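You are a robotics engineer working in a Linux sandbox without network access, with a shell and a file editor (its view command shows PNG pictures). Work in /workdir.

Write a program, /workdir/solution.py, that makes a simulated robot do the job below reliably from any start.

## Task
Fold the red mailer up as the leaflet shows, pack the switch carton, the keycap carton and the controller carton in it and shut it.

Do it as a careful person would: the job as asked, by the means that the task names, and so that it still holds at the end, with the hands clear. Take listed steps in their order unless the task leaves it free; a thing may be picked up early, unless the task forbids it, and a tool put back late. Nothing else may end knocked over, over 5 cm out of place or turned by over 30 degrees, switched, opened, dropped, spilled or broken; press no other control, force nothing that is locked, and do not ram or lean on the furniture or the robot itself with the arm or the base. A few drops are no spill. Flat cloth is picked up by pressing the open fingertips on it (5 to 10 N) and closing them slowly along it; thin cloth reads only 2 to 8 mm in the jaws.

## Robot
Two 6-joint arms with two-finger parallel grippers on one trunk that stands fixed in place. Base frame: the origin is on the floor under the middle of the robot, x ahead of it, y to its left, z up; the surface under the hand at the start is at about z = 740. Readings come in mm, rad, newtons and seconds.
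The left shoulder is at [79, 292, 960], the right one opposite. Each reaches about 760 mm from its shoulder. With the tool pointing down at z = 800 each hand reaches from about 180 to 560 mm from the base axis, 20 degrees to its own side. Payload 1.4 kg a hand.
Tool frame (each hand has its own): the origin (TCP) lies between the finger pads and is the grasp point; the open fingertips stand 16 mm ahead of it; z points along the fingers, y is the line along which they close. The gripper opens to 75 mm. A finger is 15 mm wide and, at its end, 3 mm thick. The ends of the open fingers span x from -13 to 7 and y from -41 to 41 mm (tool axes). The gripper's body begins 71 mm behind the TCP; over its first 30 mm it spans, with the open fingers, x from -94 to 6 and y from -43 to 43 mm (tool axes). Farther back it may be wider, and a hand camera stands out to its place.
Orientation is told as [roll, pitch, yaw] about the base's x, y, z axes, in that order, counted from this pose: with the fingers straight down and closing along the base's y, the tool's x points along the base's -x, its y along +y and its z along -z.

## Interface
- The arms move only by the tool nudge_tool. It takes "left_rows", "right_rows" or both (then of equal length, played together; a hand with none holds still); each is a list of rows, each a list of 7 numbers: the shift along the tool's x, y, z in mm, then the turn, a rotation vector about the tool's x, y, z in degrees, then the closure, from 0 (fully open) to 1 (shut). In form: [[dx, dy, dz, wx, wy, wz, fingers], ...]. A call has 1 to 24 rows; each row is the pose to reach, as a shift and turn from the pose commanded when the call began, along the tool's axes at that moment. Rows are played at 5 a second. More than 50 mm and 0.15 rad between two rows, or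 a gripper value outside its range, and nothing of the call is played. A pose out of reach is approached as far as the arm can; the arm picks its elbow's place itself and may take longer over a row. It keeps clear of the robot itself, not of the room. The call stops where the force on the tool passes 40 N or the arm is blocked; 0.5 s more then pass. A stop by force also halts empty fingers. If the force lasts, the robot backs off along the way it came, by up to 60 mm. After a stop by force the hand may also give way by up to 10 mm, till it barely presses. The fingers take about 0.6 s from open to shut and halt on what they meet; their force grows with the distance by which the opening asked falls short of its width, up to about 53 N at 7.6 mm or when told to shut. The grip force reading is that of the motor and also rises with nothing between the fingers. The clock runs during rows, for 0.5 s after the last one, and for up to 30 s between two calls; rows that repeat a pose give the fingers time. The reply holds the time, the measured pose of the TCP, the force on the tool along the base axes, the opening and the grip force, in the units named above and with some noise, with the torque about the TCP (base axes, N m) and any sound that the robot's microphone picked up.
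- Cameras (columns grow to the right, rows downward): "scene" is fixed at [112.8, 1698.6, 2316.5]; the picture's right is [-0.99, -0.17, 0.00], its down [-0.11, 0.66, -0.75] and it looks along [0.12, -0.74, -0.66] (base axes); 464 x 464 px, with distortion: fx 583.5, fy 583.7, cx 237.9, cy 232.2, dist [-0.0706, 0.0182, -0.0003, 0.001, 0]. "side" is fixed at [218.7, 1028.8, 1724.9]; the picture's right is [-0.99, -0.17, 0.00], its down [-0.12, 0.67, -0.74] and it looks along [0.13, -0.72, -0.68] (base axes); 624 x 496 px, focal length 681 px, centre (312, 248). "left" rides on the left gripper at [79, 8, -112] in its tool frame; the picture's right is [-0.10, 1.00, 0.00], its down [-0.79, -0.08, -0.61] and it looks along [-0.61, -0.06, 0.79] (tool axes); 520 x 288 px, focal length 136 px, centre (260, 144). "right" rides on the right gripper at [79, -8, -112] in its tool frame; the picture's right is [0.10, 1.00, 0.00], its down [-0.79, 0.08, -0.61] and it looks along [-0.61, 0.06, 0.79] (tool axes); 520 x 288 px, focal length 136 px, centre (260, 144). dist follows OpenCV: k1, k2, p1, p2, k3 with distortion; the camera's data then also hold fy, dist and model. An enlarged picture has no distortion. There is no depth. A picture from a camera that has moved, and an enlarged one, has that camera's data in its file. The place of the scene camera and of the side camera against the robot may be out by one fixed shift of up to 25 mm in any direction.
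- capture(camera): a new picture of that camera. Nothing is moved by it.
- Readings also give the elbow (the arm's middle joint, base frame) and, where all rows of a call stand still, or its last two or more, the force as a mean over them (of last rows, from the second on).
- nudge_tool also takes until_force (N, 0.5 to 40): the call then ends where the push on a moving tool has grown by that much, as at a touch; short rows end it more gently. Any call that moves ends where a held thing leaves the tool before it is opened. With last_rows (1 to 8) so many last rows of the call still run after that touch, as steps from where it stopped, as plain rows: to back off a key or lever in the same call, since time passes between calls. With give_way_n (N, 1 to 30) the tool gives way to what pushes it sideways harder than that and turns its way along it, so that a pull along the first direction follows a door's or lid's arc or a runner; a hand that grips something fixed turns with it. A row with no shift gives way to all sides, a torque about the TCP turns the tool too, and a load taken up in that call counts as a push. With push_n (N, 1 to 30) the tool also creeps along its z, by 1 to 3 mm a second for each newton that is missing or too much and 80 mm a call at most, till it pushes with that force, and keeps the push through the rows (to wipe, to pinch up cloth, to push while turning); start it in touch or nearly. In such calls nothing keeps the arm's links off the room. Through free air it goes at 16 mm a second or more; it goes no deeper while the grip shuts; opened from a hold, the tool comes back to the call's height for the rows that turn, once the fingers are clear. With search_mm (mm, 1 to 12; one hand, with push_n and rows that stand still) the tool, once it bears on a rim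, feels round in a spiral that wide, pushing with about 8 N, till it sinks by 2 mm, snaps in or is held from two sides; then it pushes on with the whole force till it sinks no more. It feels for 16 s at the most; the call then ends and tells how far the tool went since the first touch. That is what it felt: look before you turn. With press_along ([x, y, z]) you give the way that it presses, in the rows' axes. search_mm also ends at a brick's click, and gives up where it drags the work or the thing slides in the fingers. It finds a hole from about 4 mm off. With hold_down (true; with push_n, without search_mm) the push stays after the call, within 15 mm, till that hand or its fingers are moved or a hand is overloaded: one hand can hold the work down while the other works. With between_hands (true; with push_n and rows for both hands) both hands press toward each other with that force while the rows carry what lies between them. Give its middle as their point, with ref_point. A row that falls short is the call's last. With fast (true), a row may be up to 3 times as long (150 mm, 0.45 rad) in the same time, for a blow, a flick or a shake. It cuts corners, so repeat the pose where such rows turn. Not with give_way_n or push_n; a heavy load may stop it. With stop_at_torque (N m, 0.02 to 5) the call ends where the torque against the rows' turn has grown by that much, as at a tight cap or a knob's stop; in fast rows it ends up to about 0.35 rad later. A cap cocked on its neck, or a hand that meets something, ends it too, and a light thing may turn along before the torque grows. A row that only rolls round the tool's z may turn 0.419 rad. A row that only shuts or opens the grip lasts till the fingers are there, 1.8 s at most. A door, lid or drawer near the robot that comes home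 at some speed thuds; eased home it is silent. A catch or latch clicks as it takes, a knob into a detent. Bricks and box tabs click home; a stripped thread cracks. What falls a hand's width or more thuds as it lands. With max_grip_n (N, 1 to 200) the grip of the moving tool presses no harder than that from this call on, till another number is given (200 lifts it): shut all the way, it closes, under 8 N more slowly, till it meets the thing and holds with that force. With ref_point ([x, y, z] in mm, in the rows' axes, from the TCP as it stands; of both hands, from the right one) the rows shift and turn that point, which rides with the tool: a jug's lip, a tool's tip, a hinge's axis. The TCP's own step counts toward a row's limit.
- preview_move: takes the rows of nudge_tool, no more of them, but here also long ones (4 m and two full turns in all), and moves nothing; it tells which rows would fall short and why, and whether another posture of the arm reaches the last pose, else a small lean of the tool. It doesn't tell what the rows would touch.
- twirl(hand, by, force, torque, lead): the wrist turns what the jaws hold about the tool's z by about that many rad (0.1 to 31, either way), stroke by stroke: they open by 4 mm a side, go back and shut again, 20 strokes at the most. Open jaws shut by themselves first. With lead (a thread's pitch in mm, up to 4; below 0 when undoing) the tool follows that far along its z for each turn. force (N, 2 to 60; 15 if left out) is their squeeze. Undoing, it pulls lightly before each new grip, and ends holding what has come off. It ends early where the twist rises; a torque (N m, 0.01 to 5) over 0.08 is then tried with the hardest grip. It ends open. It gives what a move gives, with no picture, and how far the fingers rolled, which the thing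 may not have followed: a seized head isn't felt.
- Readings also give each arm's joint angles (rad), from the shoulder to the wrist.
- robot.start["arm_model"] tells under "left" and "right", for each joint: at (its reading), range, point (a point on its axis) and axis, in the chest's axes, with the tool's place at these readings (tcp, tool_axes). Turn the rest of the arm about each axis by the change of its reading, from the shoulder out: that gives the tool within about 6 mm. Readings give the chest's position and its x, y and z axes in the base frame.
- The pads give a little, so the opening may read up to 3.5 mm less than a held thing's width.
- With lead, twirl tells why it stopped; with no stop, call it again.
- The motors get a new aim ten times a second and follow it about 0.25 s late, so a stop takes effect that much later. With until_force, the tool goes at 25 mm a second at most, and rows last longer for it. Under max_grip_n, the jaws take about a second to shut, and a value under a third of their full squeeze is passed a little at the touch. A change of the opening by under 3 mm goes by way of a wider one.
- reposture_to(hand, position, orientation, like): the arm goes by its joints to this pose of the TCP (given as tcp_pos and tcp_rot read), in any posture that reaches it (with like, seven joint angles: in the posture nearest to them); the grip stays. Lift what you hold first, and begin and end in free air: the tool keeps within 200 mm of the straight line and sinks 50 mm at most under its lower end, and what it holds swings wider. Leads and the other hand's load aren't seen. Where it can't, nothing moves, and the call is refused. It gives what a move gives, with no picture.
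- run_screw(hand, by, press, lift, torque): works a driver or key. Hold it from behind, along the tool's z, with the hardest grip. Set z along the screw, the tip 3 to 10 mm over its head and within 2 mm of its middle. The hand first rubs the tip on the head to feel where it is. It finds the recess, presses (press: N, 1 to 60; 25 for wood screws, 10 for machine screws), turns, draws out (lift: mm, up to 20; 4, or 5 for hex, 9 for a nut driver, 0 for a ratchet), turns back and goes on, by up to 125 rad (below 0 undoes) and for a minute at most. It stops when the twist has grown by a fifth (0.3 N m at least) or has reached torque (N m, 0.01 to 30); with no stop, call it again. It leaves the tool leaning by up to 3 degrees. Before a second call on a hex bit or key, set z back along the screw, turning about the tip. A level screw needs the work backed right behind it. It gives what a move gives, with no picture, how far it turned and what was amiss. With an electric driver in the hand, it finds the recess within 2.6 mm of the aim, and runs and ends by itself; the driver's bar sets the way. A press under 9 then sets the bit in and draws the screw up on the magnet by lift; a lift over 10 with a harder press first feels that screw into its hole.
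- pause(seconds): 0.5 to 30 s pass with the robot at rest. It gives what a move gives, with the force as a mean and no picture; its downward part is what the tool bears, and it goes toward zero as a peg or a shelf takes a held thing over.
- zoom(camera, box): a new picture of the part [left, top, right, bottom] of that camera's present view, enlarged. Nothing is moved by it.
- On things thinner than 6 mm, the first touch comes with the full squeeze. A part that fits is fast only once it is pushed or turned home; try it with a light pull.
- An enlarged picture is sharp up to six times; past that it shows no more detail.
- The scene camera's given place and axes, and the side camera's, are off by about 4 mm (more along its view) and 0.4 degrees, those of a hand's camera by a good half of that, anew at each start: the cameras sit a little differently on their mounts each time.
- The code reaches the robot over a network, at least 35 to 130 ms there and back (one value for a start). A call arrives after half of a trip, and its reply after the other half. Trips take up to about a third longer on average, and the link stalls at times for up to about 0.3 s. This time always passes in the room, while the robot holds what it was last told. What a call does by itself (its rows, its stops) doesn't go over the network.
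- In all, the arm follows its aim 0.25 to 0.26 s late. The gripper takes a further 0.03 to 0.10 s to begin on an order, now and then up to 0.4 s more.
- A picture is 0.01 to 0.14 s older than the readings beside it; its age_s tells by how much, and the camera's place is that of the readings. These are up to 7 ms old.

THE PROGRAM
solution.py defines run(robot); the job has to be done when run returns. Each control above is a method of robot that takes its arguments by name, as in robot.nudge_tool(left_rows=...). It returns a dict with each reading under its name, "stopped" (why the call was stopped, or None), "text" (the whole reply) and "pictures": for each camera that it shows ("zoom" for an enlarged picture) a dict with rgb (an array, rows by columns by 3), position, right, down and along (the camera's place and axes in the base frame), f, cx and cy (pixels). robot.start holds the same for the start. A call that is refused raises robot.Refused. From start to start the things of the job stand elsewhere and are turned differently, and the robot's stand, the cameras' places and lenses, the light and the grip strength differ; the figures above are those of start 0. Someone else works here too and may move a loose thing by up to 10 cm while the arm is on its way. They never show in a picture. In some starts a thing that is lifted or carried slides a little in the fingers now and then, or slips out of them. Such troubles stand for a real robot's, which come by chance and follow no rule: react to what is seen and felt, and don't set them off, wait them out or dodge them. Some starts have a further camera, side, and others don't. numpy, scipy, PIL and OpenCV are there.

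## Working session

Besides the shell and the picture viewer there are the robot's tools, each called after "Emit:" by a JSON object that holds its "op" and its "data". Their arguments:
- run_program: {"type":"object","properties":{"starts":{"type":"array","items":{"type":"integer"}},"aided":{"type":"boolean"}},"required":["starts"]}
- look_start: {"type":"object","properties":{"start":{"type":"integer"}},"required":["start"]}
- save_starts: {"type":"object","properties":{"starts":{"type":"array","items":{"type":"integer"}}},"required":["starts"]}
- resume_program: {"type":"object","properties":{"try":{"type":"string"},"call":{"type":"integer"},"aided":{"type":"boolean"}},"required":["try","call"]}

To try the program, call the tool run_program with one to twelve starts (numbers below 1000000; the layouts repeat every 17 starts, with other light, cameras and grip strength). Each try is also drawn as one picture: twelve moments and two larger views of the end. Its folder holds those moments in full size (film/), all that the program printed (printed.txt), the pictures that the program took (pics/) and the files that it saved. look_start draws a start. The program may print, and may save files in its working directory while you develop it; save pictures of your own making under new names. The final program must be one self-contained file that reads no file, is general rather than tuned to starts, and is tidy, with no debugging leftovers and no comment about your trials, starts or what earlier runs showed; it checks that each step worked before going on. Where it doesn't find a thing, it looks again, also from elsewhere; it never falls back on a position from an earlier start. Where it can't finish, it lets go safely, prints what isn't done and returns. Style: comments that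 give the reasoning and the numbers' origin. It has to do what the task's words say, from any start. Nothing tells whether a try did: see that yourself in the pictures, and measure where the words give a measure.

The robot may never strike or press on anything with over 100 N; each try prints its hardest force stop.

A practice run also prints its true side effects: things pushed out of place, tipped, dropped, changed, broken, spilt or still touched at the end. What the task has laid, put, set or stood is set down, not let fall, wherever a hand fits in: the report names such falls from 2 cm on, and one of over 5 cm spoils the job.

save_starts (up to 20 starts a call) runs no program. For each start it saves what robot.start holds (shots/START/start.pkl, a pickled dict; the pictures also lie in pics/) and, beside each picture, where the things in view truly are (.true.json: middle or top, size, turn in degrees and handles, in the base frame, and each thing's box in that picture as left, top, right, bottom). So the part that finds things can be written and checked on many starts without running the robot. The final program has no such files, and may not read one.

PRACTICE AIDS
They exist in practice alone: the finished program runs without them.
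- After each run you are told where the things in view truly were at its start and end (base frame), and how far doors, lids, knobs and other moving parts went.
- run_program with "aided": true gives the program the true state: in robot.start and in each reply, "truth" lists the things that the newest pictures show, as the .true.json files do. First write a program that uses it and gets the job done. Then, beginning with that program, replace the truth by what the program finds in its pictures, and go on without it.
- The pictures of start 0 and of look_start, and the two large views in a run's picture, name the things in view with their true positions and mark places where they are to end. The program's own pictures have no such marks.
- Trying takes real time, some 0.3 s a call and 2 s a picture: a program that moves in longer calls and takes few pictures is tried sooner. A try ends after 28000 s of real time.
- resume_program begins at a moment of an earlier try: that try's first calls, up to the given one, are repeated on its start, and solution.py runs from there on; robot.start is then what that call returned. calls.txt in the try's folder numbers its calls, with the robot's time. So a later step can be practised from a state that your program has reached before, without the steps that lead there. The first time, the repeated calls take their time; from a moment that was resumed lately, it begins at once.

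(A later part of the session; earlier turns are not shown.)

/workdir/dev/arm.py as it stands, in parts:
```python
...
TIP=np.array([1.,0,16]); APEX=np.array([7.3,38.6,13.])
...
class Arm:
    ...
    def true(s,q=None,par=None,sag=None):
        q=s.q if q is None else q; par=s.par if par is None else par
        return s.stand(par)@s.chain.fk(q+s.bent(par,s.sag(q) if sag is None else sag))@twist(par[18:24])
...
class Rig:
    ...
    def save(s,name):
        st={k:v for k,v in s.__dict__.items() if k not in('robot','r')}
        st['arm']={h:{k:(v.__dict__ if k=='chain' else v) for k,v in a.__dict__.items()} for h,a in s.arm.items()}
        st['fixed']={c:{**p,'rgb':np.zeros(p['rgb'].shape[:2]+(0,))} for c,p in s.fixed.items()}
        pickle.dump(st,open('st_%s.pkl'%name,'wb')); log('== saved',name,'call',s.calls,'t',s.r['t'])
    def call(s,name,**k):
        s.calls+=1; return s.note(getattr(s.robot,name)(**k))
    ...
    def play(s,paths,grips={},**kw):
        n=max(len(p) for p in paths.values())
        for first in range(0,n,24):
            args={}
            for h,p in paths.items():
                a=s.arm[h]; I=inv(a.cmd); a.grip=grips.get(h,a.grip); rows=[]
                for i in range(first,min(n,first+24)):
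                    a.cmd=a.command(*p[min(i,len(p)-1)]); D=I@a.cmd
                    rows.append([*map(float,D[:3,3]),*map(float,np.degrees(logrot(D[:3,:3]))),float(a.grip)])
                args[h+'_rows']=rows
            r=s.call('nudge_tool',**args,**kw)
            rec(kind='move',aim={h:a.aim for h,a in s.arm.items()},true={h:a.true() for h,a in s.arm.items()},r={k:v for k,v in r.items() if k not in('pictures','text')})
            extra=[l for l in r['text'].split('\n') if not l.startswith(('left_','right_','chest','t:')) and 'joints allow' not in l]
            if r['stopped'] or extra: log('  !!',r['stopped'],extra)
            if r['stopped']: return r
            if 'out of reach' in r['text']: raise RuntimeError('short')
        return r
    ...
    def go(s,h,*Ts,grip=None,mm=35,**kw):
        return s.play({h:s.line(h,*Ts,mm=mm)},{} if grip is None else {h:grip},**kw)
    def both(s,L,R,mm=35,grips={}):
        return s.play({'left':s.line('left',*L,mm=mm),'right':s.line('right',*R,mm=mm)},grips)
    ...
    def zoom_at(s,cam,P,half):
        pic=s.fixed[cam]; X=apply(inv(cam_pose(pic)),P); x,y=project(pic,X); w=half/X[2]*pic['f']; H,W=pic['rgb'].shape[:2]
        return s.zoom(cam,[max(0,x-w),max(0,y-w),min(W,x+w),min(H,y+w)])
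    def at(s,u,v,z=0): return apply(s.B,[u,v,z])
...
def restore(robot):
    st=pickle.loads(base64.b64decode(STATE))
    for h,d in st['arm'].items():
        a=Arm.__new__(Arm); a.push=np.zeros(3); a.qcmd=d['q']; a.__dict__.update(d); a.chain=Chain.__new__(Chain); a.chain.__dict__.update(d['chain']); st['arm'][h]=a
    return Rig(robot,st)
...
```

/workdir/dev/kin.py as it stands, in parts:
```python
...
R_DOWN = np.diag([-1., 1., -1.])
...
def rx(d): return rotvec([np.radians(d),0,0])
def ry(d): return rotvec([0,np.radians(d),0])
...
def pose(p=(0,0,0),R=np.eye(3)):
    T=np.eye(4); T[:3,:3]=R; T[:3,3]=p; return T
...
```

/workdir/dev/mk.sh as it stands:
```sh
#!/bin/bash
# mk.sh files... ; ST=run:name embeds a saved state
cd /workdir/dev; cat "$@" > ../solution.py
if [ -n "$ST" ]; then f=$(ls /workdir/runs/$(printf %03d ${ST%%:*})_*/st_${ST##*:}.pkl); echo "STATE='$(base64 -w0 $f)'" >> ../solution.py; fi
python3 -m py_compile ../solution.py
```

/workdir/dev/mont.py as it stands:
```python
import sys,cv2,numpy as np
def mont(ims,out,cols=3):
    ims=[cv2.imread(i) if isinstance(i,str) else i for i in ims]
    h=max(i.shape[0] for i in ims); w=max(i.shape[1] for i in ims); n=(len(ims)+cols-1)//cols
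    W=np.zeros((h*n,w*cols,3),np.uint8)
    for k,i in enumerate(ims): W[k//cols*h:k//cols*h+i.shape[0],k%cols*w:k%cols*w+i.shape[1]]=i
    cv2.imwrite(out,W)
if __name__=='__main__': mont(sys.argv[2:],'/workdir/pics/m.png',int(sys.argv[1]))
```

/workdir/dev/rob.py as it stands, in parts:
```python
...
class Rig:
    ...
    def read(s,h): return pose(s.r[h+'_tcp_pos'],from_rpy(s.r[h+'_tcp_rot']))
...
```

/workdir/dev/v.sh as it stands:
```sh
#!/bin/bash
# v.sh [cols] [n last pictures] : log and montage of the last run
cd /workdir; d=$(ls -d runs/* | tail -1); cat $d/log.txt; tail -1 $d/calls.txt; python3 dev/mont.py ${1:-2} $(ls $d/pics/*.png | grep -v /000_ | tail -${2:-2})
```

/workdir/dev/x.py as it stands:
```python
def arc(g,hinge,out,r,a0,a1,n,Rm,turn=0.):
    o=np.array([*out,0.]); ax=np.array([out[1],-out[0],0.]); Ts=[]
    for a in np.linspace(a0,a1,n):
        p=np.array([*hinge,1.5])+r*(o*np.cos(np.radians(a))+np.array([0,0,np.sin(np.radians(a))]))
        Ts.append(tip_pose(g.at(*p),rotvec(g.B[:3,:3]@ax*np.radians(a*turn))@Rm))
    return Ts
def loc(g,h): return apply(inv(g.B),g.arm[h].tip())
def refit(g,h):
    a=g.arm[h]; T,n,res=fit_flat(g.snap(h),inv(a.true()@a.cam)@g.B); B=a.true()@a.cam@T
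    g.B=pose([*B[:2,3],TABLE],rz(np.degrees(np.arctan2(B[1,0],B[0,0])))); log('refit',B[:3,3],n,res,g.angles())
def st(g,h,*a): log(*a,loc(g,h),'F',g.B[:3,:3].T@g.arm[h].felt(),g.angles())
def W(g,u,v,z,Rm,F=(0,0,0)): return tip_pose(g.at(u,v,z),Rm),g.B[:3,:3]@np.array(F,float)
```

View /workdir/pics/leaf.png

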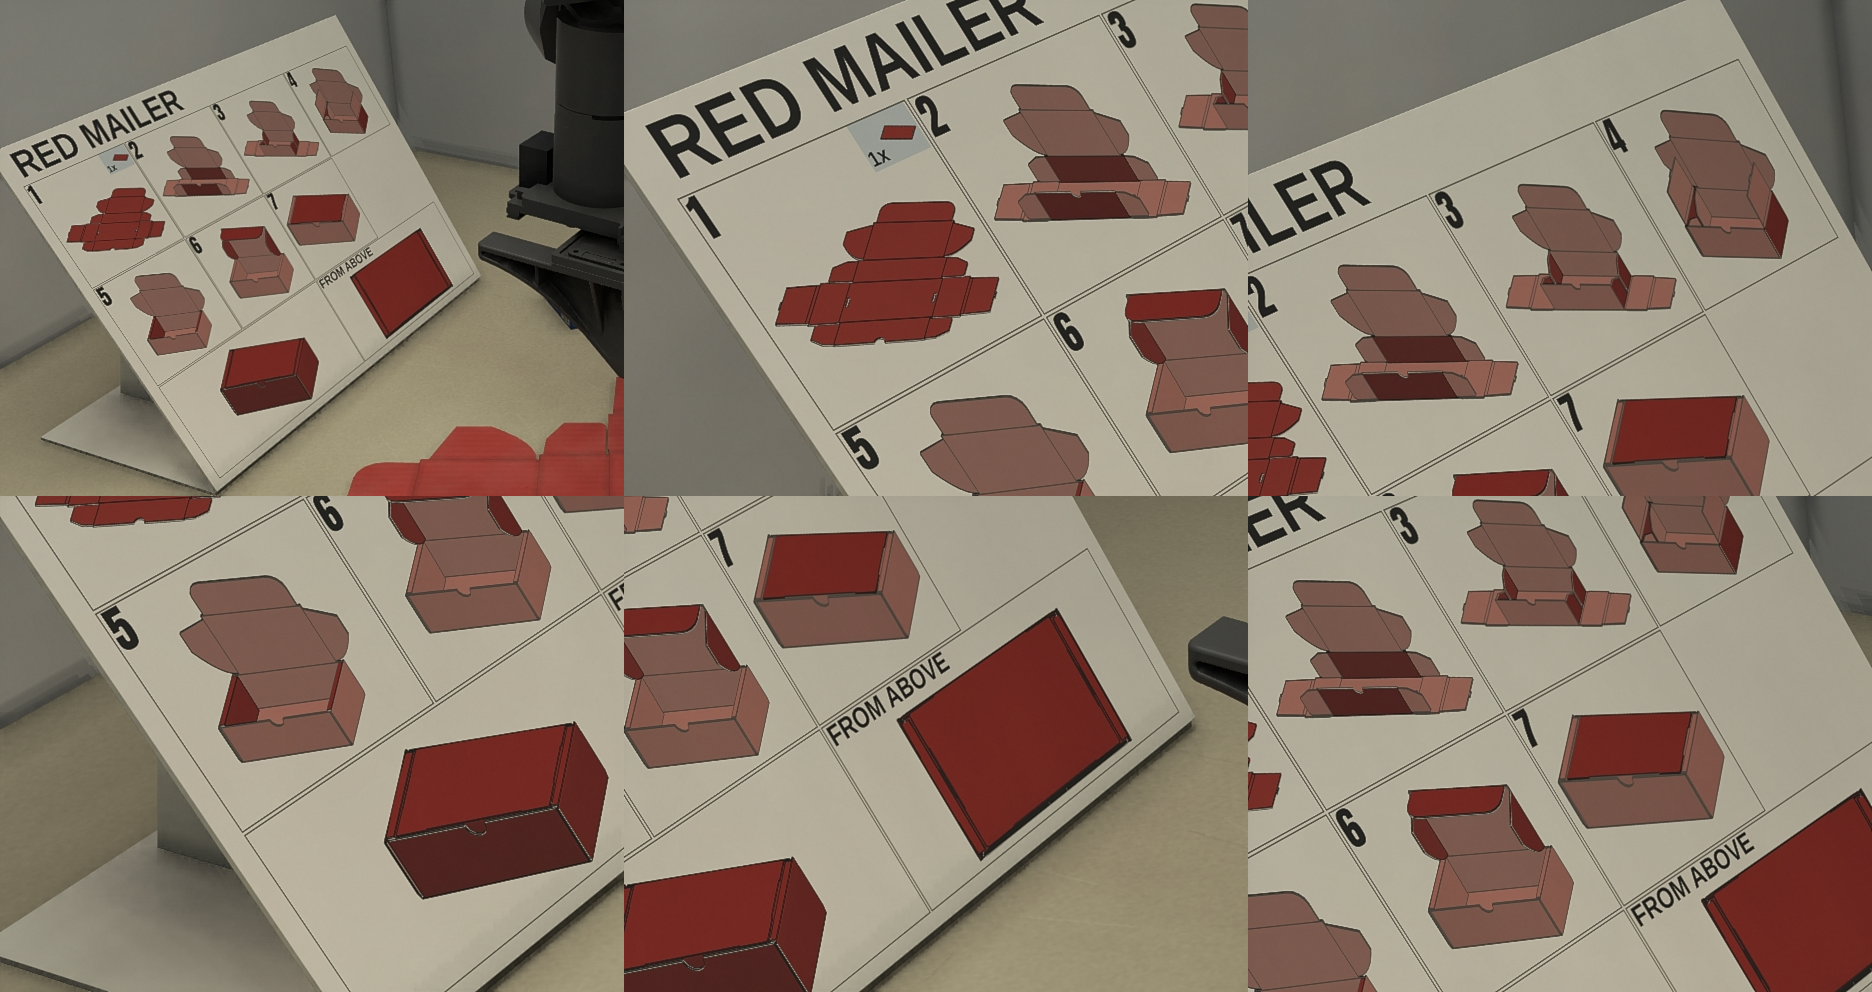

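```bash
cd /workdir; python3 -c "
import json,glob
f=sorted(glob.glob('shots/3/pics/*.true.json'))
d=json.load(open(f[-1]))
for e in d['things']: print(e)
"; cat runs/014_start3/log.txt; ls runs/014_start3 runs/014_start3/*
```

```text
{'name': 'red mailer', 'centre': [313.0, 25.0, 741.0], 'size': [186.0, 103.0, 3.0], 'yaw': -89.0, 'tilt': 0, 'foot_top_z': [740.0, 743.0], 'box': [286, 237, 352, 296]}
{'name': 'switch carton', 'centre': [493.0, 246.0, 749.0], 'size': [80.0, 38.0, 19.0], 'yaw': -125.0, 'tilt': 0, 'foot_top_z': [740.0, 759.0], 'box': [261, 329, 288, 364]}
{'name': 'red mailer inside', 'top': [317.0, 25.0, 743.0], 'size': [142.0, 76.0], 'yaw': -89.0}
{'name': 'keycap carton', 'centre': [352.0, -318.0, 748.0], 'size': [80.0, 40.0, 16.0], 'yaw': -103.0, 'tilt': 0, 'foot_top_z': [740.0, 756.0], 'box': [256, 177, 272, 199]}
{'name': 'controller carton', 'centre': [471.0, -212.0, 748.0], 'size': [60.0, 32.0, 16.0], 'yaw': -173.0, 'tilt': 0, 'foot_top_z': [740.0, 756.0], 'box': [220, 211, 245, 228]}
{'name': 'red mailer right inner wall', 'centre': [317.0, -161.0, 741.0], 'handles': [[318.0, -182.0, 741.0]], 'moves': 'turns', 'axis': [-1.0, -0.03, 0.0], 'pivot': [317.0, -133.0, 741.0], 'now': -0.0, 'shut_open': [90.0, 0.0], 'box': [273, 210, 313, 231]}
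{'name': 'red mailer right wall top', 'centre': [316.0, -130.0, 741.0], 'moves': 'turns', 'axis': [-1.0, -0.03, 0.0], 'pivot': [316.0, -126.0, 741.0], 'now': -0.0, 'shut_open': [90.0, 0.0], 'box': [279, 223, 314, 232]}
{'name': 'red mailer right outer wall', 'centre': [316.0, -97.0, 741.0], 'moves': 'turns', 'axis': [-1.0, -0.03, 0.0], 'pivot': [315.0, -68.0, 741.0], 'now': -0.0, 'shut_open': [90.0, 0.0], 'box': [278, 224, 323, 247]}
{'name': 'red mailer right back ear', 'centre': [394.0, -85.0, 741.0], 'handles': [[391.0, -102.0, 741.0]], 'moves': 'turns', 'axis': [-1.0, -0.03, 0.0], 'pivot': [396.0, -63.0, 741.0], 'now': 0.0, 'shut_open': [90.0, 0.0], 'box': [264, 236, 285, 252]}
{'name': 'red mailer right front ear', 'centre': [236.0, -89.0, 741.0], 'handles': [[241.0, -106.0, 741.0]], 'moves': 'turns', 'axis': [-1.0, -0.03, 0.0], 'pivot': [234.0, -67.0, 741.0], 'now': -0.0, 'shut_open': [90.0, 0.0], 'box': [319, 223, 343, 238]}
{'name': 'red mailer left front ear', 'centre': [231.0, 135.0, 741.0], 'handles': [[234.0, 152.0, 741.0]], 'moves': 'turns', 'axis': [1.0, 0.03, 0.0], 'pivot': [229.0, 113.0, 741.0], 'now': -0.0, 'shut_open': [90.0, 0.0], 'box': [352, 278, 375, 297]}
{'name': 'red mailer front wall', 'centre': [232.0, 23.0, 741.0], 'moves': 'turns', 'axis': [-0.03, 1.0, 0.0], 'pivot': [261.0, 24.0, 741.0], 'now': 0.0, 'shut_open': [90.0, 0.0], 'box': [324, 233, 372, 284]}
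{'name': 'red mailer right lid wing', 'centre': [475.0, -74.0, 741.0], 'handles': [[486.0, -94.0, 741.0]], 'moves': 'turns', 'axis': [-1.0, -0.03, 0.0], 'pivot': [472.0, -53.0, 741.0], 'now': 0.0, 'shut_open': [90.0, 0.0], 'box': [231, 247, 265, 263]}
{'name': 'red mailer left outer wall', 'centre': [309.0, 147.0, 741.0], 'moves': 'turns', 'axis': [1.0, 0.03, 0.0], 'pivot': [310.0, 118.0, 741.0], 'now': -0.0, 'shut_open': [90.0, 0.0], 'box': [312, 285, 362, 313]}
{'name': 'red mailer left wall top', 'centre': [309.0, 180.0, 741.0], 'moves': 'turns', 'axis': [1.0, 0.03, 0.0], 'pivot': [309.0, 176.0, 741.0], 'now': -0.0, 'shut_open': [90.0, 0.0], 'box': [322, 301, 361, 314]}
{'name': 'red mailer left inner wall', 'centre': [308.0, 211.0, 741.0], 'handles': [[307.0, 232.0, 741.0]], 'moves': 'turns', 'axis': [1.0, 0.03, 0.0], 'pivot': [309.0, 183.0, 741.0], 'now': -0.0, 'shut_open': [90.0, 0.0], 'box': [323, 303, 370, 331]}
slide [0.5, 2.3, 3.0] [171.0, 25.9, 3.0] F [3.4, -0.0, -4.1]  | 313 25 741 y-89 t0
slide [-0.1, 1.9, 4.0] [171.6, 25.6, 2.9] F [3.3, 0.0, -4.1]  | 313 25 741 y-89 t0
slide [-3.0, 4.3, 6.6] [277.7, 25.9, 0.2] F [3.9, -0.1, -3.8]  | 313 25 741 y-89 t0
slide [-0.9, 4.0, 5.1] [277.7, 25.5, 0.3] F [3.9, -0.0, -3.9]  | 313 25 741 y-89 t0
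refit [316.0, 24.1, 740.2] 299 0.05  | 313 25 741 y-89 t0
10 edge [212.3, 24.7, 1.0] F [-7.2, 0.1, -1.2]  | 313 25 741 y-89 t0
3 [212.3, 25.3, 3.9] F [-7.2, 0.1, 0.5] outerR=0 topR=0 | 313 25 741 y-89 t0
8 [211.9, 25.2, 8.7] F [-7.2, 0.1, 0.4] innerR=1 outerR=1 topR=2 | 313 25 741 y-89 t0
16 [210.6, 25.1, 17.4] F [-7.2, 0.0, -0.4] innerR=5 outerR=2 topR=5 | 313 25 741 y-89 t0
28 [182.5, 28.6, 34.3] F [-2.0, 0.2, -0.3]  | 313 25 741 y-89 t0
off [236.0, 26.2, 39.1] F [-0.1, -0.1, 0.5]  | 313 25 741 y-89 t0
refit [315.3, 24.5, 739.7] 375 0.06  | 313 25 741 y-89 t0
25 edge [212.3, 25.7, 2.3] F [-7.1, -0.1, -1.5]  | 313 25 741 y-89 t0
3 [212.2, 24.5, 4.4] F [-6.9, 0.1, 0.8] innerR=0 topR=0 | 313 25 741 y-89 t0
8 [190.0, 24.2, 18.8] F [-1.5, 0.1, 0.5] innerR=1 outerR=0 topR=1 | 313 25 741 y-89 t0
16 [186.2, 25.5, 27.7] F [-0.3, -0.1, 0.4] innerR=1 outerR=0 topR=1 | 313 25 741 y-89 t0
28 [183.8, 25.2, 38.1] F [0.1, 0.1, 0.5] innerR=1 outerR=0 topR=1 | 313 25 741 y-89 t0
off [233.7, 25.2, 40.3] F [0.4, 0.0, -0.0] innerR=1 outerR=0 topR=1 | 313 25 741 y-89 t0
refit [315.5, 25.0, 738.9] 272 0.08 innerR=1 outerR=0 topR=1 | 313 25 741 y-89 t0
0 edge [214.2, 25.2, 0.5] F [-7.6, 0.1, -1.3] innerR=1 outerR=0 topR=1 | 313 25 741 y-89 t0
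3 [213.4, 25.5, 6.1] F [-7.7, 0.1, -1.4] innerR=4 topR=4 | 313 25 741 y-89 t0
8 [212.7, 25.4, 9.4] F [-7.6, 0.1, -0.4] innerR=5 outerR=0 topR=5 | 313 25 741 y-89 t0
16 [211.5, 25.7, 17.2] F [-7.5, 0.0, -0.8] innerR=7 outerR=1 topR=8 | 313 25 741 y-89 t0
28 [207.3, 24.9, 28.2] F [-7.2, -0.0, -0.7] innerR=13 outerR=2 topR=13 | 313 25 741 y-89 t0
off [236.1, 24.1, 39.3] F [-0.2, 0.1, 0.4]  | 313 25 741 y-89 t0
runs/014_start3/calls.txt
runs/014_start3/film.png
runs/014_start3/log.txt
runs/014_start3/printed.txt
runs/014_start3/rec.pkl
runs/014_start3/solution.py

runs/014_start3:
calls.txt
film
film.png
log.txt
pics
printed.txt
rec.pkl
solution.py

runs/014_start3/film:
00_44s.png
01_51s.png
02_58s.png
03_58s.png
04_63s.png
05_69s.png
06_75s.png
07_81s.png
08_87s.png
09_87s.png
10_92s.png
11_94s.png

runs/014_start3/pics:
045_zoom.json
045_zoom.png
057_right.json
057_right.png
065_zoom.json
065_zoom.png
069_right.json
069_right.png
077_zoom.json
077_zoom.png
080_right.json
080_right.png
088_zoom.json
088_zoom.png
```

```bash
cd /workdir/dev; cat > e10.py <<'EOF'
def polar(r,a,off=0):
    a=np.radians(a); return 93+r*np.cos(a)+off*np.sin(a),1.5+r*np.sin(a)-off*np.cos(a)
def run(robot):
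    g=restore(robot)
    hl=rx(-25)@R_DOWN; V=R_DOWN
    g.both([W(g,-70,25,30,hl),W(g,-70,25,8,hl),W(g,-70,25,3,hl,(0,0,-22))],[W(g,225,25,40,V),W(g,222,25,6,V),W(g,221,25,0,V,(0,0,-1))])
    g.zoom_at('side',g.at(150,0,30),110)
    N=7
    g.go('right',W(g,216,25,0,V,(-2,0,-1)),W(g,216,25,0,V,(-N,0,-1))); st(g,'right','edge')
    g.go('right',*[W(g,216-z*z/240,25,z,V,(-N,0,1-N*z/120)) for z in (3,8,16,24)]); st(g,'right','up')
    for u,z in((205,26),(195,28),(185,28),(170,25)):
        g.go('right',W(g,u,25,z,V,(-3,0,0))); st(g,'right',u)
    g.zoom_at('side',g.at(150,0,30),110)
    Rm=rx(30)@R_DOWN
    for top in(45,70,90,110,130,150):
        P=[]
        for a in np.arange(20,top+1,5):
            u,z=polar(45,a,4); P.append(W(g,u,25,z,Rm))
        g.go('right',*P); st(g,'right','fold',top)
        if top in(90,150): g.zoom_at('side',g.at(150,0,30),110)
        g.go('right',*P[::-2],P[0]); st(g,'right','  back')
    g.call('pause',seconds=10); st(g,'right','  10s')
    g.call('pause',seconds=30); st(g,'right','  40s')
    g.zoom_at('side',g.at(150,0,30),110)
EOF
ST=9:cal ./mk.sh kin.py model.py arm.py x.py e10.py
```

```text
(no output)
```

Emit:
{"op": "resume_program", "data": {"try": "009_start3", "call": 33, "aided": true}}

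```text
start 3: the program ran to its end; ended at 140 s after 27 calls; force stops 1, the hardest at 40 N; side effects: spares box is still touched; spares box right inner is still touched; picture: runs/015_start3/film.png
truly, at the start (base frame, mm): red mailer middle [313.0, 25.0, 741.0], turned -89.0 degrees; switch carton middle [493.0, 246.0, 749.0], turned -125.0 degrees; red mailer inside top [317.0, 25.0, 743.0], turned -89.0 degrees; keycap carton middle [352.0, -318.0, 748.0], turned -103.0 degrees; controller carton middle [471.0, -212.0, 748.0], turned -173.0 degrees; red mailer right inner wall middle [317.0, -161.0, 741.0], turned to -0.0 degrees (shut 90.0, open 0.0); red mailer right wall top middle [316.0, -130.0, 741.0], turned to -0.0 degrees (shut 90.0, open 0.0); red mailer right outer wall middle [316.0, -97.0, 741.0], turned to -0.0 degrees (shut 90.0, open 0.0); red mailer right back ear middle [394.0, -85.0, 741.0], turned to 0.0 degrees (shut 90.0, open 0.0); red mailer right front ear middle [236.0, -89.0, 741.0], turned to -0.0 degrees (shut 90.0, open 0.0); red mailer left front ear middle [231.0, 135.0, 741.0], turned to -0.0 degrees (shut 90.0, open 0.0); red mailer front wall middle [232.0, 23.0, 741.0], turned to 0.0 degrees (shut 90.0, open 0.0); red mailer right lid wing middle [475.0, -74.0, 741.0], turned to 0.0 degrees (shut 90.0, open 0.0); red mailer left outer wall middle [309.0, 147.0, 741.0], turned to -0.0 degrees (shut 90.0, open 0.0); red mailer left wall top middle [309.0, 180.0, 741.0], turned to -0.0 degrees (shut 90.0, open 0.0); red mailer left inner wall middle [308.0, 211.0, 741.0], turned to -0.0 degrees (shut 90.0, open 0.0)
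truly, at the end (base frame, mm): red mailer middle [314.0, 27.0, 742.0], turned -90.0 degrees; switch carton middle [493.0, 246.0, 749.0], turned -125.0 degrees; red mailer inside top [318.0, 27.0, 743.0], turned -90.0 degrees; keycap carton middle [352.0, -318.0, 748.0], turned -103.0 degrees; controller carton middle [471.0, -212.0, 748.0], turned -173.0 degrees; red mailer right inner wall middle [312.0, -160.0, 741.0], turned to 0.7 degrees (shut 90.0, open 0.0); red mailer left outer wall middle [315.0, 149.0, 742.0], turned to 0.0 degrees (shut 90.0, open 0.0); red mailer right wall top middle [312.0, -128.0, 742.0], turned to -0.8 degrees (shut 90.0, open 0.0); red mailer left back ear middle [394.0, 139.0, 742.0], turned to 0.1 degrees (shut 90.0, open 0.0); red mailer left wall top middle [315.0, 182.0, 742.0], turned to -0.0 degrees (shut 90.0, open 0.0); red mailer right outer wall middle [313.0, -96.0, 742.0], turned to 0.1 degrees (shut 90.0, open 0.0); red mailer back wall middle [394.0, 26.0, 741.0], turned to 0.0 degrees (shut 90.0, open 0.0); red mailer left front ear middle [235.0, 140.0, 742.0], turned to 0.0 degrees (shut 90.0, open 0.0); red mailer right back ear middle [392.0, -86.0, 742.0], turned to 0.0 degrees (shut 90.0, open 0.0); red mailer left inner wall middle [315.0, 213.0, 742.0], turned to -0.0 degrees (shut 90.0, open 0.0); red mailer front wall middle [233.0, 27.0, 742.0], turned to 0.2 degrees (shut 90.0, open 0.0)
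truly, parts that move: red mailer right inner wall turns from 90 (shut) to 0 (open) degrees: -0 at the start, -0 to 15.3 on the way, 0.7 at the end; red mailer right wall top turns from 90 (shut) to 0 (open) degrees: -0 at the start, -0.8 to 14.7 on the way, -0.8 at the end; red mailer right outer wall turns from 90 (shut) to 0 (open) degrees: -0 at the start, -0.1 to 4.3 on the way, 0.1 at the end; red mailer right back ear turns from 90 (shut) to 0 (open) degrees: 0 at the start, 0 to 0 on the way, 0 at the end; red mailer right front ear turns from 90 (shut) to 0 (open) degrees: -0 at the start, -0 to -0 on the way, -0 at the end; red mailer left front ear turns from 90 (shut) to 0 (open) degrees: -0 at the start, -0 to -0 on the way, 0 at the end; red mailer front wall turns from 90 (shut) to 0 (open) degrees: 0 at the start, 0 to 0.2 on the way, 0.2 at the end; red mailer right lid wing turns from 90 (shut) to 0 (open) degrees: 0 at the start, 0 to 0 on the way, 0 at the end
```

```bash
cd /workdir; dev/v.sh 3 5
```

```text
edge [213.0, 25.3, 0.7] F [-6.3, 0.0, -1.3]  | 313 25 741 y-89 t0
up [210.3, 24.8, 24.0] F [-6.3, -0.0, -0.0] innerR=8 outerR=3 topR=8 | 313 25 741 y-89 t0
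205 [209.9, 25.6, 27.3] F [-4.0, -0.3, -0.9] innerR=8 outerR=4 topR=8 | 313 25 741 y-89 t0
195 [207.9, 25.0, 29.0] F [-5.6, -0.4, -1.1] innerR=10 outerR=3 topR=10 | 313 25 741 y-89 t0
185 [205.4, 24.9, 30.4] F [-6.9, -0.6, -2.0] innerR=15 topR=14 | 313 25 741 y-89 t0
170 [204.5, 25.1, 29.7] F [-9.3, -1.0, -3.5] innerR=15 topR=14 | 313 25 741 y-89 t0
  !! stopped in row 6 (right hand): the force on the tool passed its limit at 40 N (the readings are from after the stop); the commanded pose is now the measured one ['stops so far: 1, the hardest at 40 N', 'stopped in row 6 (right hand): the force on the tool passed its limit at 40 N (the readings are from after the stop); the commanded pose is now the measured one']
fold 45 [220.1, 19.8, 1.3] F [-22.7, -1.2, -2.7] innerR=1 | 312 31 742 y-89 t0
  !! None ['stops so far: 1, the hardest at 40 N']
  back [216.1, 22.6, 0.1] F [-21.1, -0.4, -11.9] innerR=1 | 312 31 742 y-89 t0
  !! None ['stops so far: 1, the hardest at 40 N']
fold 70 [191.2, 22.6, 6.3] F [-18.8, -1.4, 3.4] innerR=1 | 312 43 741 y-90 t0
  !! None ['stops so far: 1, the hardest at 40 N']
  back [208.5, 20.8, 0.3] F [-19.5, -0.4, -10.6] innerR=0 topR=0 | 312 43 742 y-90 t0
  !! None ['stops so far: 1, the hardest at 40 N']
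fold 90 [175.7, 20.6, 3.8] F [-17.7, -1.4, 7.1] innerR=0 topR=0 | 312 43 742 y-90 t0
  !! None ['stops so far: 1, the hardest at 40 N']
  back [197.6, 18.9, 2.2] F [-17.5, 0.1, -10.1] innerR=0 topR=0 | 313 38 742 y-90 t0
  !! None ['stops so far: 1, the hardest at 40 N']
fold 110 [174.1, 20.9, 3.3] F [-20.6, -1.6, 3.5] innerR=0 topR=0 | 313 37 742 y-90 t0
  !! None ['stops so far: 1, the hardest at 40 N']
  back [197.4, 19.2, 2.5] F [-17.6, -0.0, -10.2] innerR=0 topR=0 | 313 34 742 y-91 t0
  !! None ['stops so far: 1, the hardest at 40 N']
fold 130 [173.0, 20.3, 2.8] F [-23.2, -1.7, -3.0] innerR=0 topR=0 | 313 33 742 y-91 t0
  !! None ['stops so far: 1, the hardest at 40 N']
  back [203.2, 21.4, 2.6] F [-18.9, -0.1, -11.5] innerR=0 topR=0 | 314 29 742 y-90 t0
  !! None ['stops so far: 1, the hardest at 40 N']
  !! None ['stops so far: 1, the hardest at 40 N']
fold 150 [171.9, 20.5, 2.0] F [-25.5, -1.6, -11.5] innerR=0 topR=0 | 314 29 742 y-90 t0
  !! None ['stops so far: 1, the hardest at 40 N']
  back [199.8, 19.3, 2.7] F [-18.2, -0.1, -10.8] innerR=0 topR=0 | 314 28 742 y-91 t0
  10s [200.3, 18.6, 2.5] F [-18.2, -0.0, -10.7] innerR=0 topR=0 | 314 27 742 y-90 t0
  40s [201.0, 19.2, 2.6] F [-18.2, -0.0, -10.9] innerR=0 topR=0 | 314 27 742 y-90 t0
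60 140.1 s zoom
```

```bash
cd /workdir/dev; python3 - <<'EOF'
s=open('arm.py').read()
s=s.replace("if not l.startswith(('left_','right_','chest','t:'))","if not l.startswith(('left_','right_','chest','t:','stops so far'))")
s=s.replace("if r['stopped']: return r\n","if r['stopped']: raise RuntimeError('stopped')\n")
open('arm.py','w').write(s)
EOF
cat > e10.py <<'EOF'
def polar(r,a,off=0):
    a=np.radians(a); return 93+r*np.cos(a)+off*np.sin(a),1.5+r*np.sin(a)-off*np.cos(a)
def curl(g,th,N,T,Rm,v=25):
    t=np.radians(th); er=np.array([np.cos(t),0,np.sin(t)]); et=np.array([-np.sin(t),0,np.cos(t)])
    p=np.array([151.3+6.8*np.cos(t/2),v,1.5+6.8*np.sin(t/2)])+56*er-1.5*et+[2,0,0]
    return W(g,*p,Rm,-N*er+T*et)
def run(robot):
    g=restore(robot)
    hl=rx(-25)@R_DOWN; V=R_DOWN
    g.both([W(g,-70,25,30,hl),W(g,-70,25,8,hl),W(g,-70,25,3,hl,(0,0,-22))],[W(g,225,25,40,V),W(g,222,25,6,V),W(g,221,25,0,V,(0,0,-1))])
    g.zoom_at('side',g.at(150,0,30),110)
    g.go('right',W(g,216,25,0,V,(-2,0,-1)),W(g,216,25,0,V,(-7,0,-1))); st(g,'right','edge')
    g.go('right',*[curl(g,t,7,min(1.5,t/10),V) for t in(3,8,14,20,30)]); st(g,'right',30)
    for t,N in((40,5),(50,4),(60,2),(70,1)):
        g.go('right',curl(g,t-5,N+.5,1.5,V),curl(g,t,N,1.5,V)); st(g,'right',t)
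    g.zoom_at('side',g.at(150,0,30),110)
    g.go('right',W(g,200,25,58,V),W(g,240,25,50,V)); st(g,'right','off')
    for t in(2,10,30):
        g.call('pause',seconds=t); st(g,'right',t)
    g.zoom_at('side',g.at(150,0,30),110); g.save('curl')
EOF
ST=9:cal ./mk.sh kin.py model.py arm.py x.py e10.py
```

```text
(no output)
```

Emit:
{"op": "resume_program", "data": {"try": "009_start3", "call": 33, "aided": true}}

```text
start 3: the program ran to its end; ended at 104 s after 14 calls; force stops 0; side effects: spares box is still touched; picture: runs/016_start3/film.png
truly, at the start (base frame, mm): red mailer middle [313.0, 25.0, 741.0], turned -89.0 degrees; switch carton middle [493.0, 246.0, 749.0], turned -125.0 degrees; red mailer inside top [317.0, 25.0, 743.0], turned -89.0 degrees; keycap carton middle [352.0, -318.0, 748.0], turned -103.0 degrees; controller carton middle [471.0, -212.0, 748.0], turned -173.0 degrees; red mailer right inner wall middle [317.0, -161.0, 741.0], turned to -0.0 degrees (shut 90.0, open 0.0); red mailer right wall top middle [316.0, -130.0, 741.0], turned to -0.0 degrees (shut 90.0, open 0.0); red mailer right outer wall middle [316.0, -97.0, 741.0], turned to -0.0 degrees (shut 90.0, open 0.0); red mailer right back ear middle [394.0, -85.0, 741.0], turned to 0.0 degrees (shut 90.0, open 0.0); red mailer right front ear middle [236.0, -89.0, 741.0], turned to -0.0 degrees (shut 90.0, open 0.0); red mailer left front ear middle [231.0, 135.0, 741.0], turned to -0.0 degrees (shut 90.0, open 0.0); red mailer front wall middle [232.0, 23.0, 741.0], turned to 0.0 degrees (shut 90.0, open 0.0); red mailer right lid wing middle [475.0, -74.0, 741.0], turned to 0.0 degrees (shut 90.0, open 0.0); red mailer left outer wall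 middle [309.0, 147.0, 741.0], turned to -0.0 degrees (shut 90.0, open 0.0); red mailer left wall top middle [309.0, 180.0, 741.0], turned to -0.0 degrees (shut 90.0, open 0.0); red mailer left inner wall middle [308.0, 211.0, 741.0], turned to -0.0 degrees (shut 90.0, open 0.0)
truly, at the end (base frame, mm): red mailer middle [313.0, 25.0, 741.0], turned -89.0 degrees; switch carton middle [493.0, 246.0, 749.0], turned -125.0 degrees; red mailer inside top [317.0, 25.0, 743.0], turned -89.0 degrees; keycap carton middle [352.0, -318.0, 748.0], turned -103.0 degrees; controller carton middle [471.0, -212.0, 748.0], turned -173.0 degrees; red mailer left outer wall middle [310.0, 147.0, 742.0], turned to 0.1 degrees (shut 90.0, open 0.0); red mailer left back ear middle [389.0, 139.0, 742.0], turned to 0.1 degrees (shut 90.0, open 0.0); red mailer left wall top middle [309.0, 180.0, 742.0], turned to -0.0 degrees (shut 90.0, open 0.0); red mailer right inner wall middle [317.0, -161.0, 742.0], turned to -0.6 degrees (shut 90.0, open 0.0); red mailer back wall middle [393.0, 27.0, 741.0], turned to 0.0 degrees (shut 90.0, open 0.0); red mailer right wall top middle [317.0, -130.0, 742.0], turned to -0.7 degrees (shut 90.0, open 0.0); red mailer left front ear middle [231.0, 135.0, 742.0], turned to 0.0 degrees (shut 90.0, open 0.0); red mailer left inner wall middle [308.0, 211.0, 742.0], turned to -0.0 degrees (shut 90.0, open 0.0); red mailer front wall middle [232.0, 23.0, 742.0], turned to 0.0 degrees (shut 90.0, open 0.0); red mailer right outer wall middle [316.0, -98.0, 742.0], turned to 0.8 degrees (shut 90.0, open 0.0); red mailer left lid wing middle [470.0, 132.0, 741.0], turned to 0.0 degrees (shut 90.0, open 0.0)
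truly, parts that move: red mailer right inner wall turns from 90 (shut) to 0 (open) degrees: -0 at the start, -0.6 to 12.9 on the way, -0.6 at the end; red mailer right wall top turns from 90 (shut) to 0 (open) degrees: -0 at the start, -0.7 to 13 on the way, -0.7 at the end; red mailer right outer wall turns from 90 (shut) to 0 (open) degrees: -0 at the start, -0 to 1.3 on the way, 0.8 at the end; red mailer right back ear turns from 90 (shut) to 0 (open) degrees: 0 at the start, 0 to 0 on the way, -0 at the end; red mailer right front ear turns from 90 (shut) to 0 (open) degrees: -0 at the start, -0 to -0 on the way, -0 at the end; red mailer left front ear turns from 90 (shut) to 0 (open) degrees: -0 at the start, -0 to -0 on the way, 0 at the end; red mailer front wall turns from 90 (shut) to 0 (open) degrees: 0 at the start, 0 to 0 on the way, 0 at the end; red mailer right lid wing turns from 90 (shut) to 0 (open) degrees: 0 at the start, 0 to 0 on the way, 0 at the end
```

```bash
cd /workdir; dev/v.sh 3 3
```

```text
edge [213.0, 25.6, 0.7] F [-6.4, 0.1, -1.4]  | 313 25 741 y-89 t0
30 [206.8, 25.1, 28.8] F [-6.5, 0.1, -1.5] innerR=12 outerR=1 topR=13 | 313 25 741 y-89 t0
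40 [189.9, 26.4, 37.3] F [-2.1, 0.3, -0.5] innerR=0 outerR=0 topR=0 | 313 25 741 y-89 t0
50 [178.2, 30.3, 44.9] F [-0.0, -0.0, 0.0] innerR=0 outerR=0 topR=0 | 313 25 741 y-89 t0
60 [176.5, 27.5, 51.9] F [0.2, 0.1, 0.3] innerR=0 outerR=0 topR=0 | 313 25 741 y-89 t0
70 [170.4, 26.7, 57.1] F [0.2, -0.0, 0.5] innerR=0 outerR=0 topR=0 | 313 25 741 y-89 t0
off [240.6, 23.9, 49.5] F [-0.0, -0.0, 0.5] innerR=0 outerR=0 topR=0 | 313 25 741 y-89 t0
2 [240.7, 23.8, 48.9] F [-0.0, 0.0, 0.9] innerR=0 outerR=0 topR=0 | 313 25 741 y-89 t0
10 [240.6, 24.2, 49.4] F [-0.0, -0.0, 0.5] innerR=0 outerR=0 topR=0 | 313 25 741 y-89 t0
30 [240.6, 24.1, 49.8] F [-0.0, -0.1, 0.3] innerR=0 outerR=0 topR=0 | 313 25 741 y-89 t0
== saved curl call 47 t 103.6
47 103.8 s zoom
```

```bash
cd /workdir/dev; cat > e11.py <<'EOF'
def PW(g,p,Rm,F=(0,0,0),pt=TIP):
    R=g.B[:3,:3]@Rm
    return pose(g.at(*p)-R@np.array(pt,float),R),g.B[:3,:3]@np.array(F,float)
def run(robot):
    g=restore(robot); B=g.B[:3,:3].T
    hl=rx(-25)@R_DOWN
    def Rr(lean,pitch): return B@rx(lean)@ry(pitch)@R_DOWN
    c=(5,0,15.5)
    g.both([W(g,-70,25,30,hl),W(g,-70,25,8,hl),W(g,-70,25,3,hl,(0,0,-22))],[PW(g,(225,25,40),Rr(0,-15),pt=c),PW(g,(222,25,6),Rr(0,-15),pt=c),PW(g,(221,25,0),Rr(0,-15),(0,0,-1),c)])
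    g.zoom_at('side',g.at(150,0,30),110)
    g.go('right',PW(g,(216,25,0),Rr(0,-15),(-2,0,-1),c),PW(g,(216,25,0),Rr(0,-15),(-6,0,-1),c)); st(g,'right','edge')
    g.go('right',*[PW(g,(216,25,z),Rr(0,-15),(-6,0,0),c) for z in(3,7,12)]); st(g,'right','up')
    g.go('right',PW(g,(215,25,14),Rr(0,22),(-6,0,-.3),c)); st(g,'right','pitched')
    g.zoom_at('side',g.at(205,25,20),40)
    for lean,z in((15,17),(30,19),(45,20)):
        g.go('right',PW(g,(214,25,z),Rr(lean,22),(-6,0,-.7),c)); st(g,'right','lean',lean)
    g.zoom_at('side',g.at(205,25,20),60)
    g.go('right',PW(g,(180,25,20),Rr(45,0),(0,0,0),c)); st(g,'right','in')
    g.zoom_at('side',g.at(150,0,30),110); g.save('under')
EOF
ST=9:cal ./mk.sh kin.py model.py arm.py x.py e11.py
```

```text
(no output)
```

Emit:
{"op": "resume_program", "data": {"try": "009_start3", "call": 33, "aided": true}}

```text
start 3: the program ran to its end; ended at 61 s after 12 calls; force stops 0; side effects: spares box is still touched; spares box right inner is still touched; picture: runs/017_start3/film.png
truly, at the start (base frame, mm): red mailer middle [313.0, 25.0, 741.0], turned -89.0 degrees; switch carton middle [493.0, 246.0, 749.0], turned -125.0 degrees; red mailer inside top [317.0, 25.0, 743.0], turned -89.0 degrees; keycap carton middle [352.0, -318.0, 748.0], turned -103.0 degrees; controller carton middle [471.0, -212.0, 748.0], turned -173.0 degrees; red mailer right inner wall middle [317.0, -161.0, 741.0], turned to -0.0 degrees (shut 90.0, open 0.0); red mailer right wall top middle [316.0, -130.0, 741.0], turned to -0.0 degrees (shut 90.0, open 0.0); red mailer right outer wall middle [316.0, -97.0, 741.0], turned to -0.0 degrees (shut 90.0, open 0.0); red mailer right back ear middle [394.0, -85.0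, 741.0], turned to 0.0 degrees (shut 90.0, open 0.0); red mailer right front ear middle [236.0, -89.0, 741.0], turned to -0.0 degrees (shut 90.0, open 0.0); red mailer left front ear middle [231.0, 135.0, 741.0], turned to -0.0 degrees (shut 90.0, open 0.0); red mailer front wall middle [232.0, 23.0, 741.0], turned to 0.0 degrees (shut 90.0, open 0.0); red mailer right lid wing middle [475.0, -74.0, 741.0], turned to 0.0 degrees (shut 90.0, open 0.0); red mailer left outer wall middle [309.0, 147.0, 741.0], turned to -0.0 degrees (shut 90.0, open 0.0); red mailer left wall top middle [309.0, 180.0, 741.0], turned to -0.0 degrees (shut 90.0, open 0.0); red mailer left inner wall middle [308.0, 211.0, 741.0], turned to -0.0 degrees (shut 90.0, open 0.0)
truly, at the end (base frame, mm): red mailer middle [313.0, 25.0, 741.0], turned -88.0 degrees; switch carton middle [493.0, 246.0, 749.0], turned -125.0 degrees; red mailer inside top [317.0, 25.0, 743.0], turned -88.0 degrees; keycap carton middle [352.0, -318.0, 748.0], turned -103.0 degrees; controller carton middle [471.0, -212.0, 748.0], turned -173.0 degrees; red mailer right inner wall middle [318.0, -161.0, 743.0], turned to 1.2 degrees (shut 90.0, open 0.0); red mailer left outer wall middle [309.0, 148.0, 742.0], turned to 0.1 degrees (shut 90.0, open 0.0); red mailer left back ear middle [389.0, 140.0, 741.0], turned to 0.1 degrees (shut 90.0, open 0.0); red mailer right wall top middle [317.0, -130.0, 742.0], turned to 1.2 degrees (shut 90.0, open 0.0); red mailer left wall top middle [308.0, 180.0, 742.0], turned to -0.0 degrees (shut 90.0, open 0.0); red mailer back wall middle [393.0, 28.0, 741.0], turned to 0.0 degrees (shut 90.0, open 0.0); red mailer right outer wall middle [316.0, -97.0, 742.0], turned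 to -0.0 degrees (shut 90.0, open 0.0); red mailer left front ear middle [231.0, 135.0, 742.0], turned to 0.0 degrees (shut 90.0, open 0.0); red mailer left inner wall middle [308.0, 212.0, 742.0], turned to -0.0 degrees (shut 90.0, open 0.0); red mailer right back ear middle [395.0, -85.0, 742.0], turned to -0.0 degrees (shut 90.0, open 0.0); red mailer front wall middle [233.0, 23.0, 742.0], turned to 0.0 degrees (shut 90.0, open 0.0)
truly, parts that move: red mailer right inner wall turns from 90 (shut) to 0 (open) degrees: -0 at the start, -0 to 4.3 on the way, 1.2 at the end; red mailer right wall top turns from 90 (shut) to 0 (open) degrees: -0 at the start, -0 to 4.6 on the way, 1.2 at the end; red mailer right outer wall turns from 90 (shut) to 0 (open) degrees: -0 at the start, -0 to 3.2 on the way, -0 at the end; red mailer right back ear turns from 90 (shut) to 0 (open) degrees: 0 at the start, 0 to 0 on the way, -0 at the end; red mailer right front ear turns from 90 (shut) to 0 (open) degrees: -0 at the start, -0 to -0 on the way, -0 at the end; red mailer left front ear turns from 90 (shut) to 0 (open) degrees: -0 at the start, -0 to -0 on the way, 0 at the end; red mailer front wall turns from 90 (shut) to 0 (open) degrees: 0 at the start, 0 to 0 on the way, 0 at the end; red mailer right lid wing turns from 90 (shut) to 0 (open) degrees: 0 at the start, 0 to 0 on the way, 0 at the end
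```

```bash
cd /workdir; dev/v.sh 2 4
```

```text
edge [213.7, 29.1, 2.1] F [-5.4, 0.4, -2.3]  | 313 25 741 y-89 t0
up [213.1, 28.8, 12.1] F [-5.4, 0.1, 0.5] innerR=2 outerR=2 topR=2 | 313 25 741 y-88 t0
pitched [212.8, 27.3, 12.2] F [-5.3, 0.3, -0.1] innerR=3 outerR=0 topR=3 | 313 25 741 y-88 t0
lean 15 [212.7, 27.3, 12.9] F [-5.5, 0.5, 0.4] innerR=3 outerR=1 topR=3 | 313 25 741 y-88 t0
lean 30 [212.2, 27.8, 16.1] F [-5.5, 0.2, 0.1] innerR=3 outerR=2 topR=4 | 313 25 741 y-88 t0
lean 45 [211.8, 27.3, 17.3] F [-5.5, 0.4, -0.1] innerR=4 outerR=3 topR=4 | 313 25 741 y-88 t0
in [211.0, 28.4, 2.5] F [-10.5, 0.9, -1.3] innerR=1 topR=1 | 313 25 741 y-88 t0
== saved under call 45 t 60.8
45 60.9 s zoom
```

View /workdir/pics/m.png

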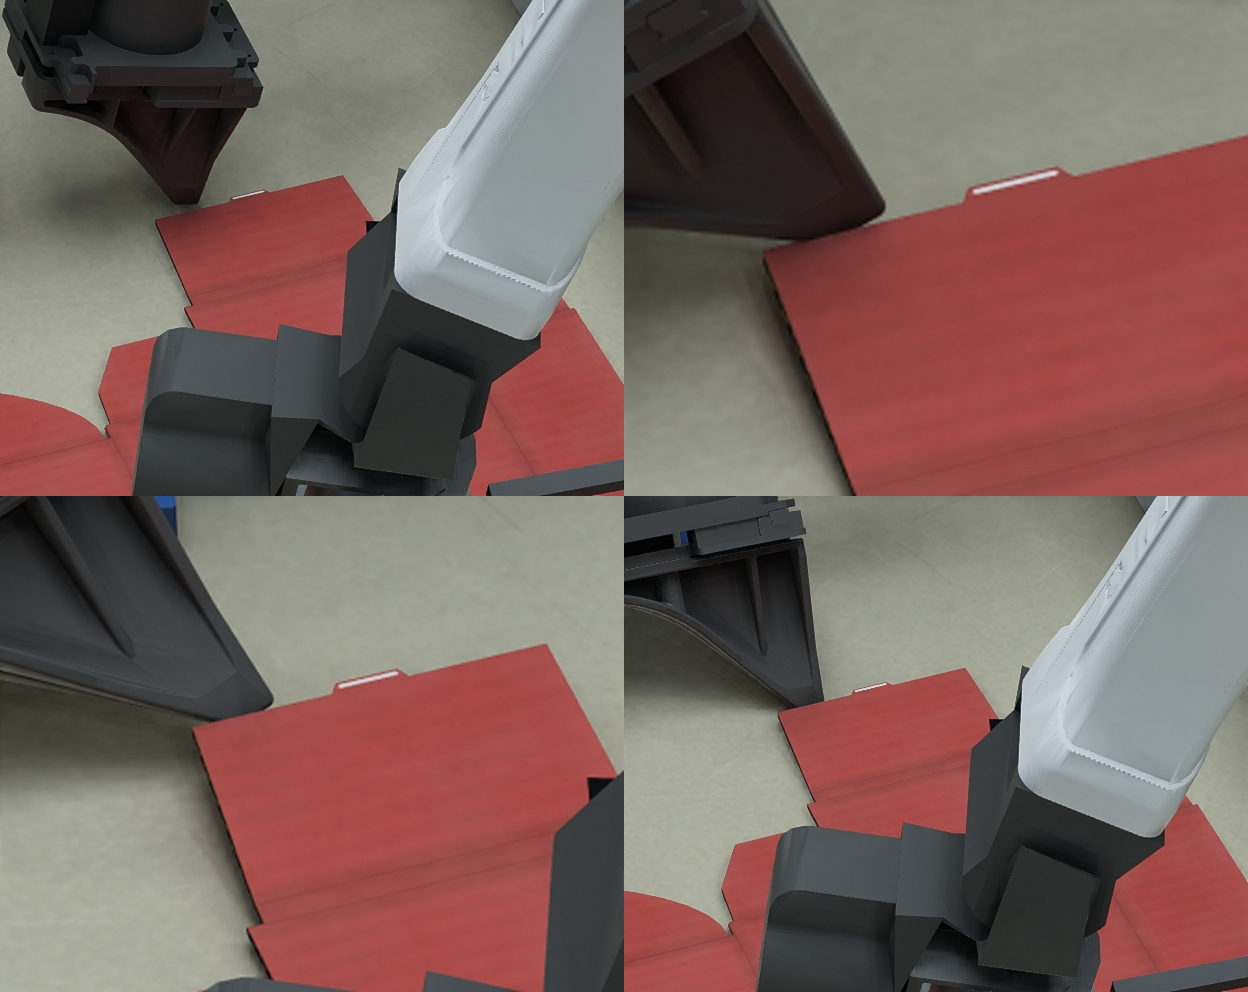

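```bash
cd /workdir/dev; cat >> x.py <<'EOF'
def PW(g,p,Rm,F=(0,0,0),pt=TIP):
    R=g.B[:3,:3]@Rm
    return pose(g.at(*p)-R@np.array(pt,float),R),g.B[:3,:3]@np.array(F,float)
def polar(r,a,off=0):
    a=np.radians(a); return 93+r*np.cos(a)+off*np.sin(a),1.5+r*np.sin(a)-off*np.cos(a)
EOF
cat > e11.py <<'EOF'
def run(robot):
    g=restore(robot); B=g.B[:3,:3].T
    hl=rx(-25)@R_DOWN
    def Rr(lean,pitch): return B@rx(lean)@ry(pitch)@R_DOWN
    c=(5,0,15.5)
    g.both([W(g,-70,15,30,hl),W(g,-70,15,8,hl),W(g,-70,15,3,hl,(0,0,-22))],[PW(g,(225,18,40),Rr(0,-15),pt=c),PW(g,(222,18,6),Rr(0,-15),pt=c),PW(g,(221,18,0),Rr(0,-15),(0,0,-1),c)])
    g.zoom_at('side',g.at(150,0,30),110)
    g.go('right',PW(g,(216,18,0),Rr(0,-15),(-2,0,-1),c),PW(g,(216,18,0),Rr(0,-15),(-6,0,-1),c)); st(g,'right','edge')
    g.go('right',*[PW(g,(216,18,z),Rr(0,-15),(-6,0,0),c) for z in(3,7,12)]); st(g,'right','up')
    g.go('right',PW(g,(215,18,18),Rr(0,22),(-6,0,-.3),c)); st(g,'right','pitched')
    for lean,z in((20,24),(35,30),(45,34),(55,34)):
        g.go('right',PW(g,(215-z*z/120,18,z),Rr(lean,22),(-6,0,-1.2),c)); st(g,'right','lean',lean)
    g.zoom_at('side',g.at(205,25,20),60)
    if loc(g,'right')[0]>198: return
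    g.go('right',PW(g,(160,10,16),Rr(55,0),(0,0,0),c)); st(g,'right','in')
    g.zoom_at('side',g.at(150,0,30),110); g.save('under')
    Rm=rx(50)@R_DOWN
    for top in(30,45,70,90,110,130,150):
        P=[]
        for a in np.arange(20,top+1,5):
            u,z=polar(50,a,4); P.append(W(g,u,10,z,Rm))
        g.go('right',*P); st(g,'right','fold',top)
        if top in(90,150): g.zoom_at('side',g.at(150,0,30),110)
        g.go('right',*P[::-2],P[0]); st(g,'right','  back')
    g.call('pause',seconds=10); st(g,'right','  10s')
    g.call('pause',seconds=30); st(g,'right','  40s')
    g.zoom_at('side',g.at(150,0,30),110)
EOF
ST=9:cal ./mk.sh kin.py model.py arm.py x.py e11.py
```

```text
(no output)
```

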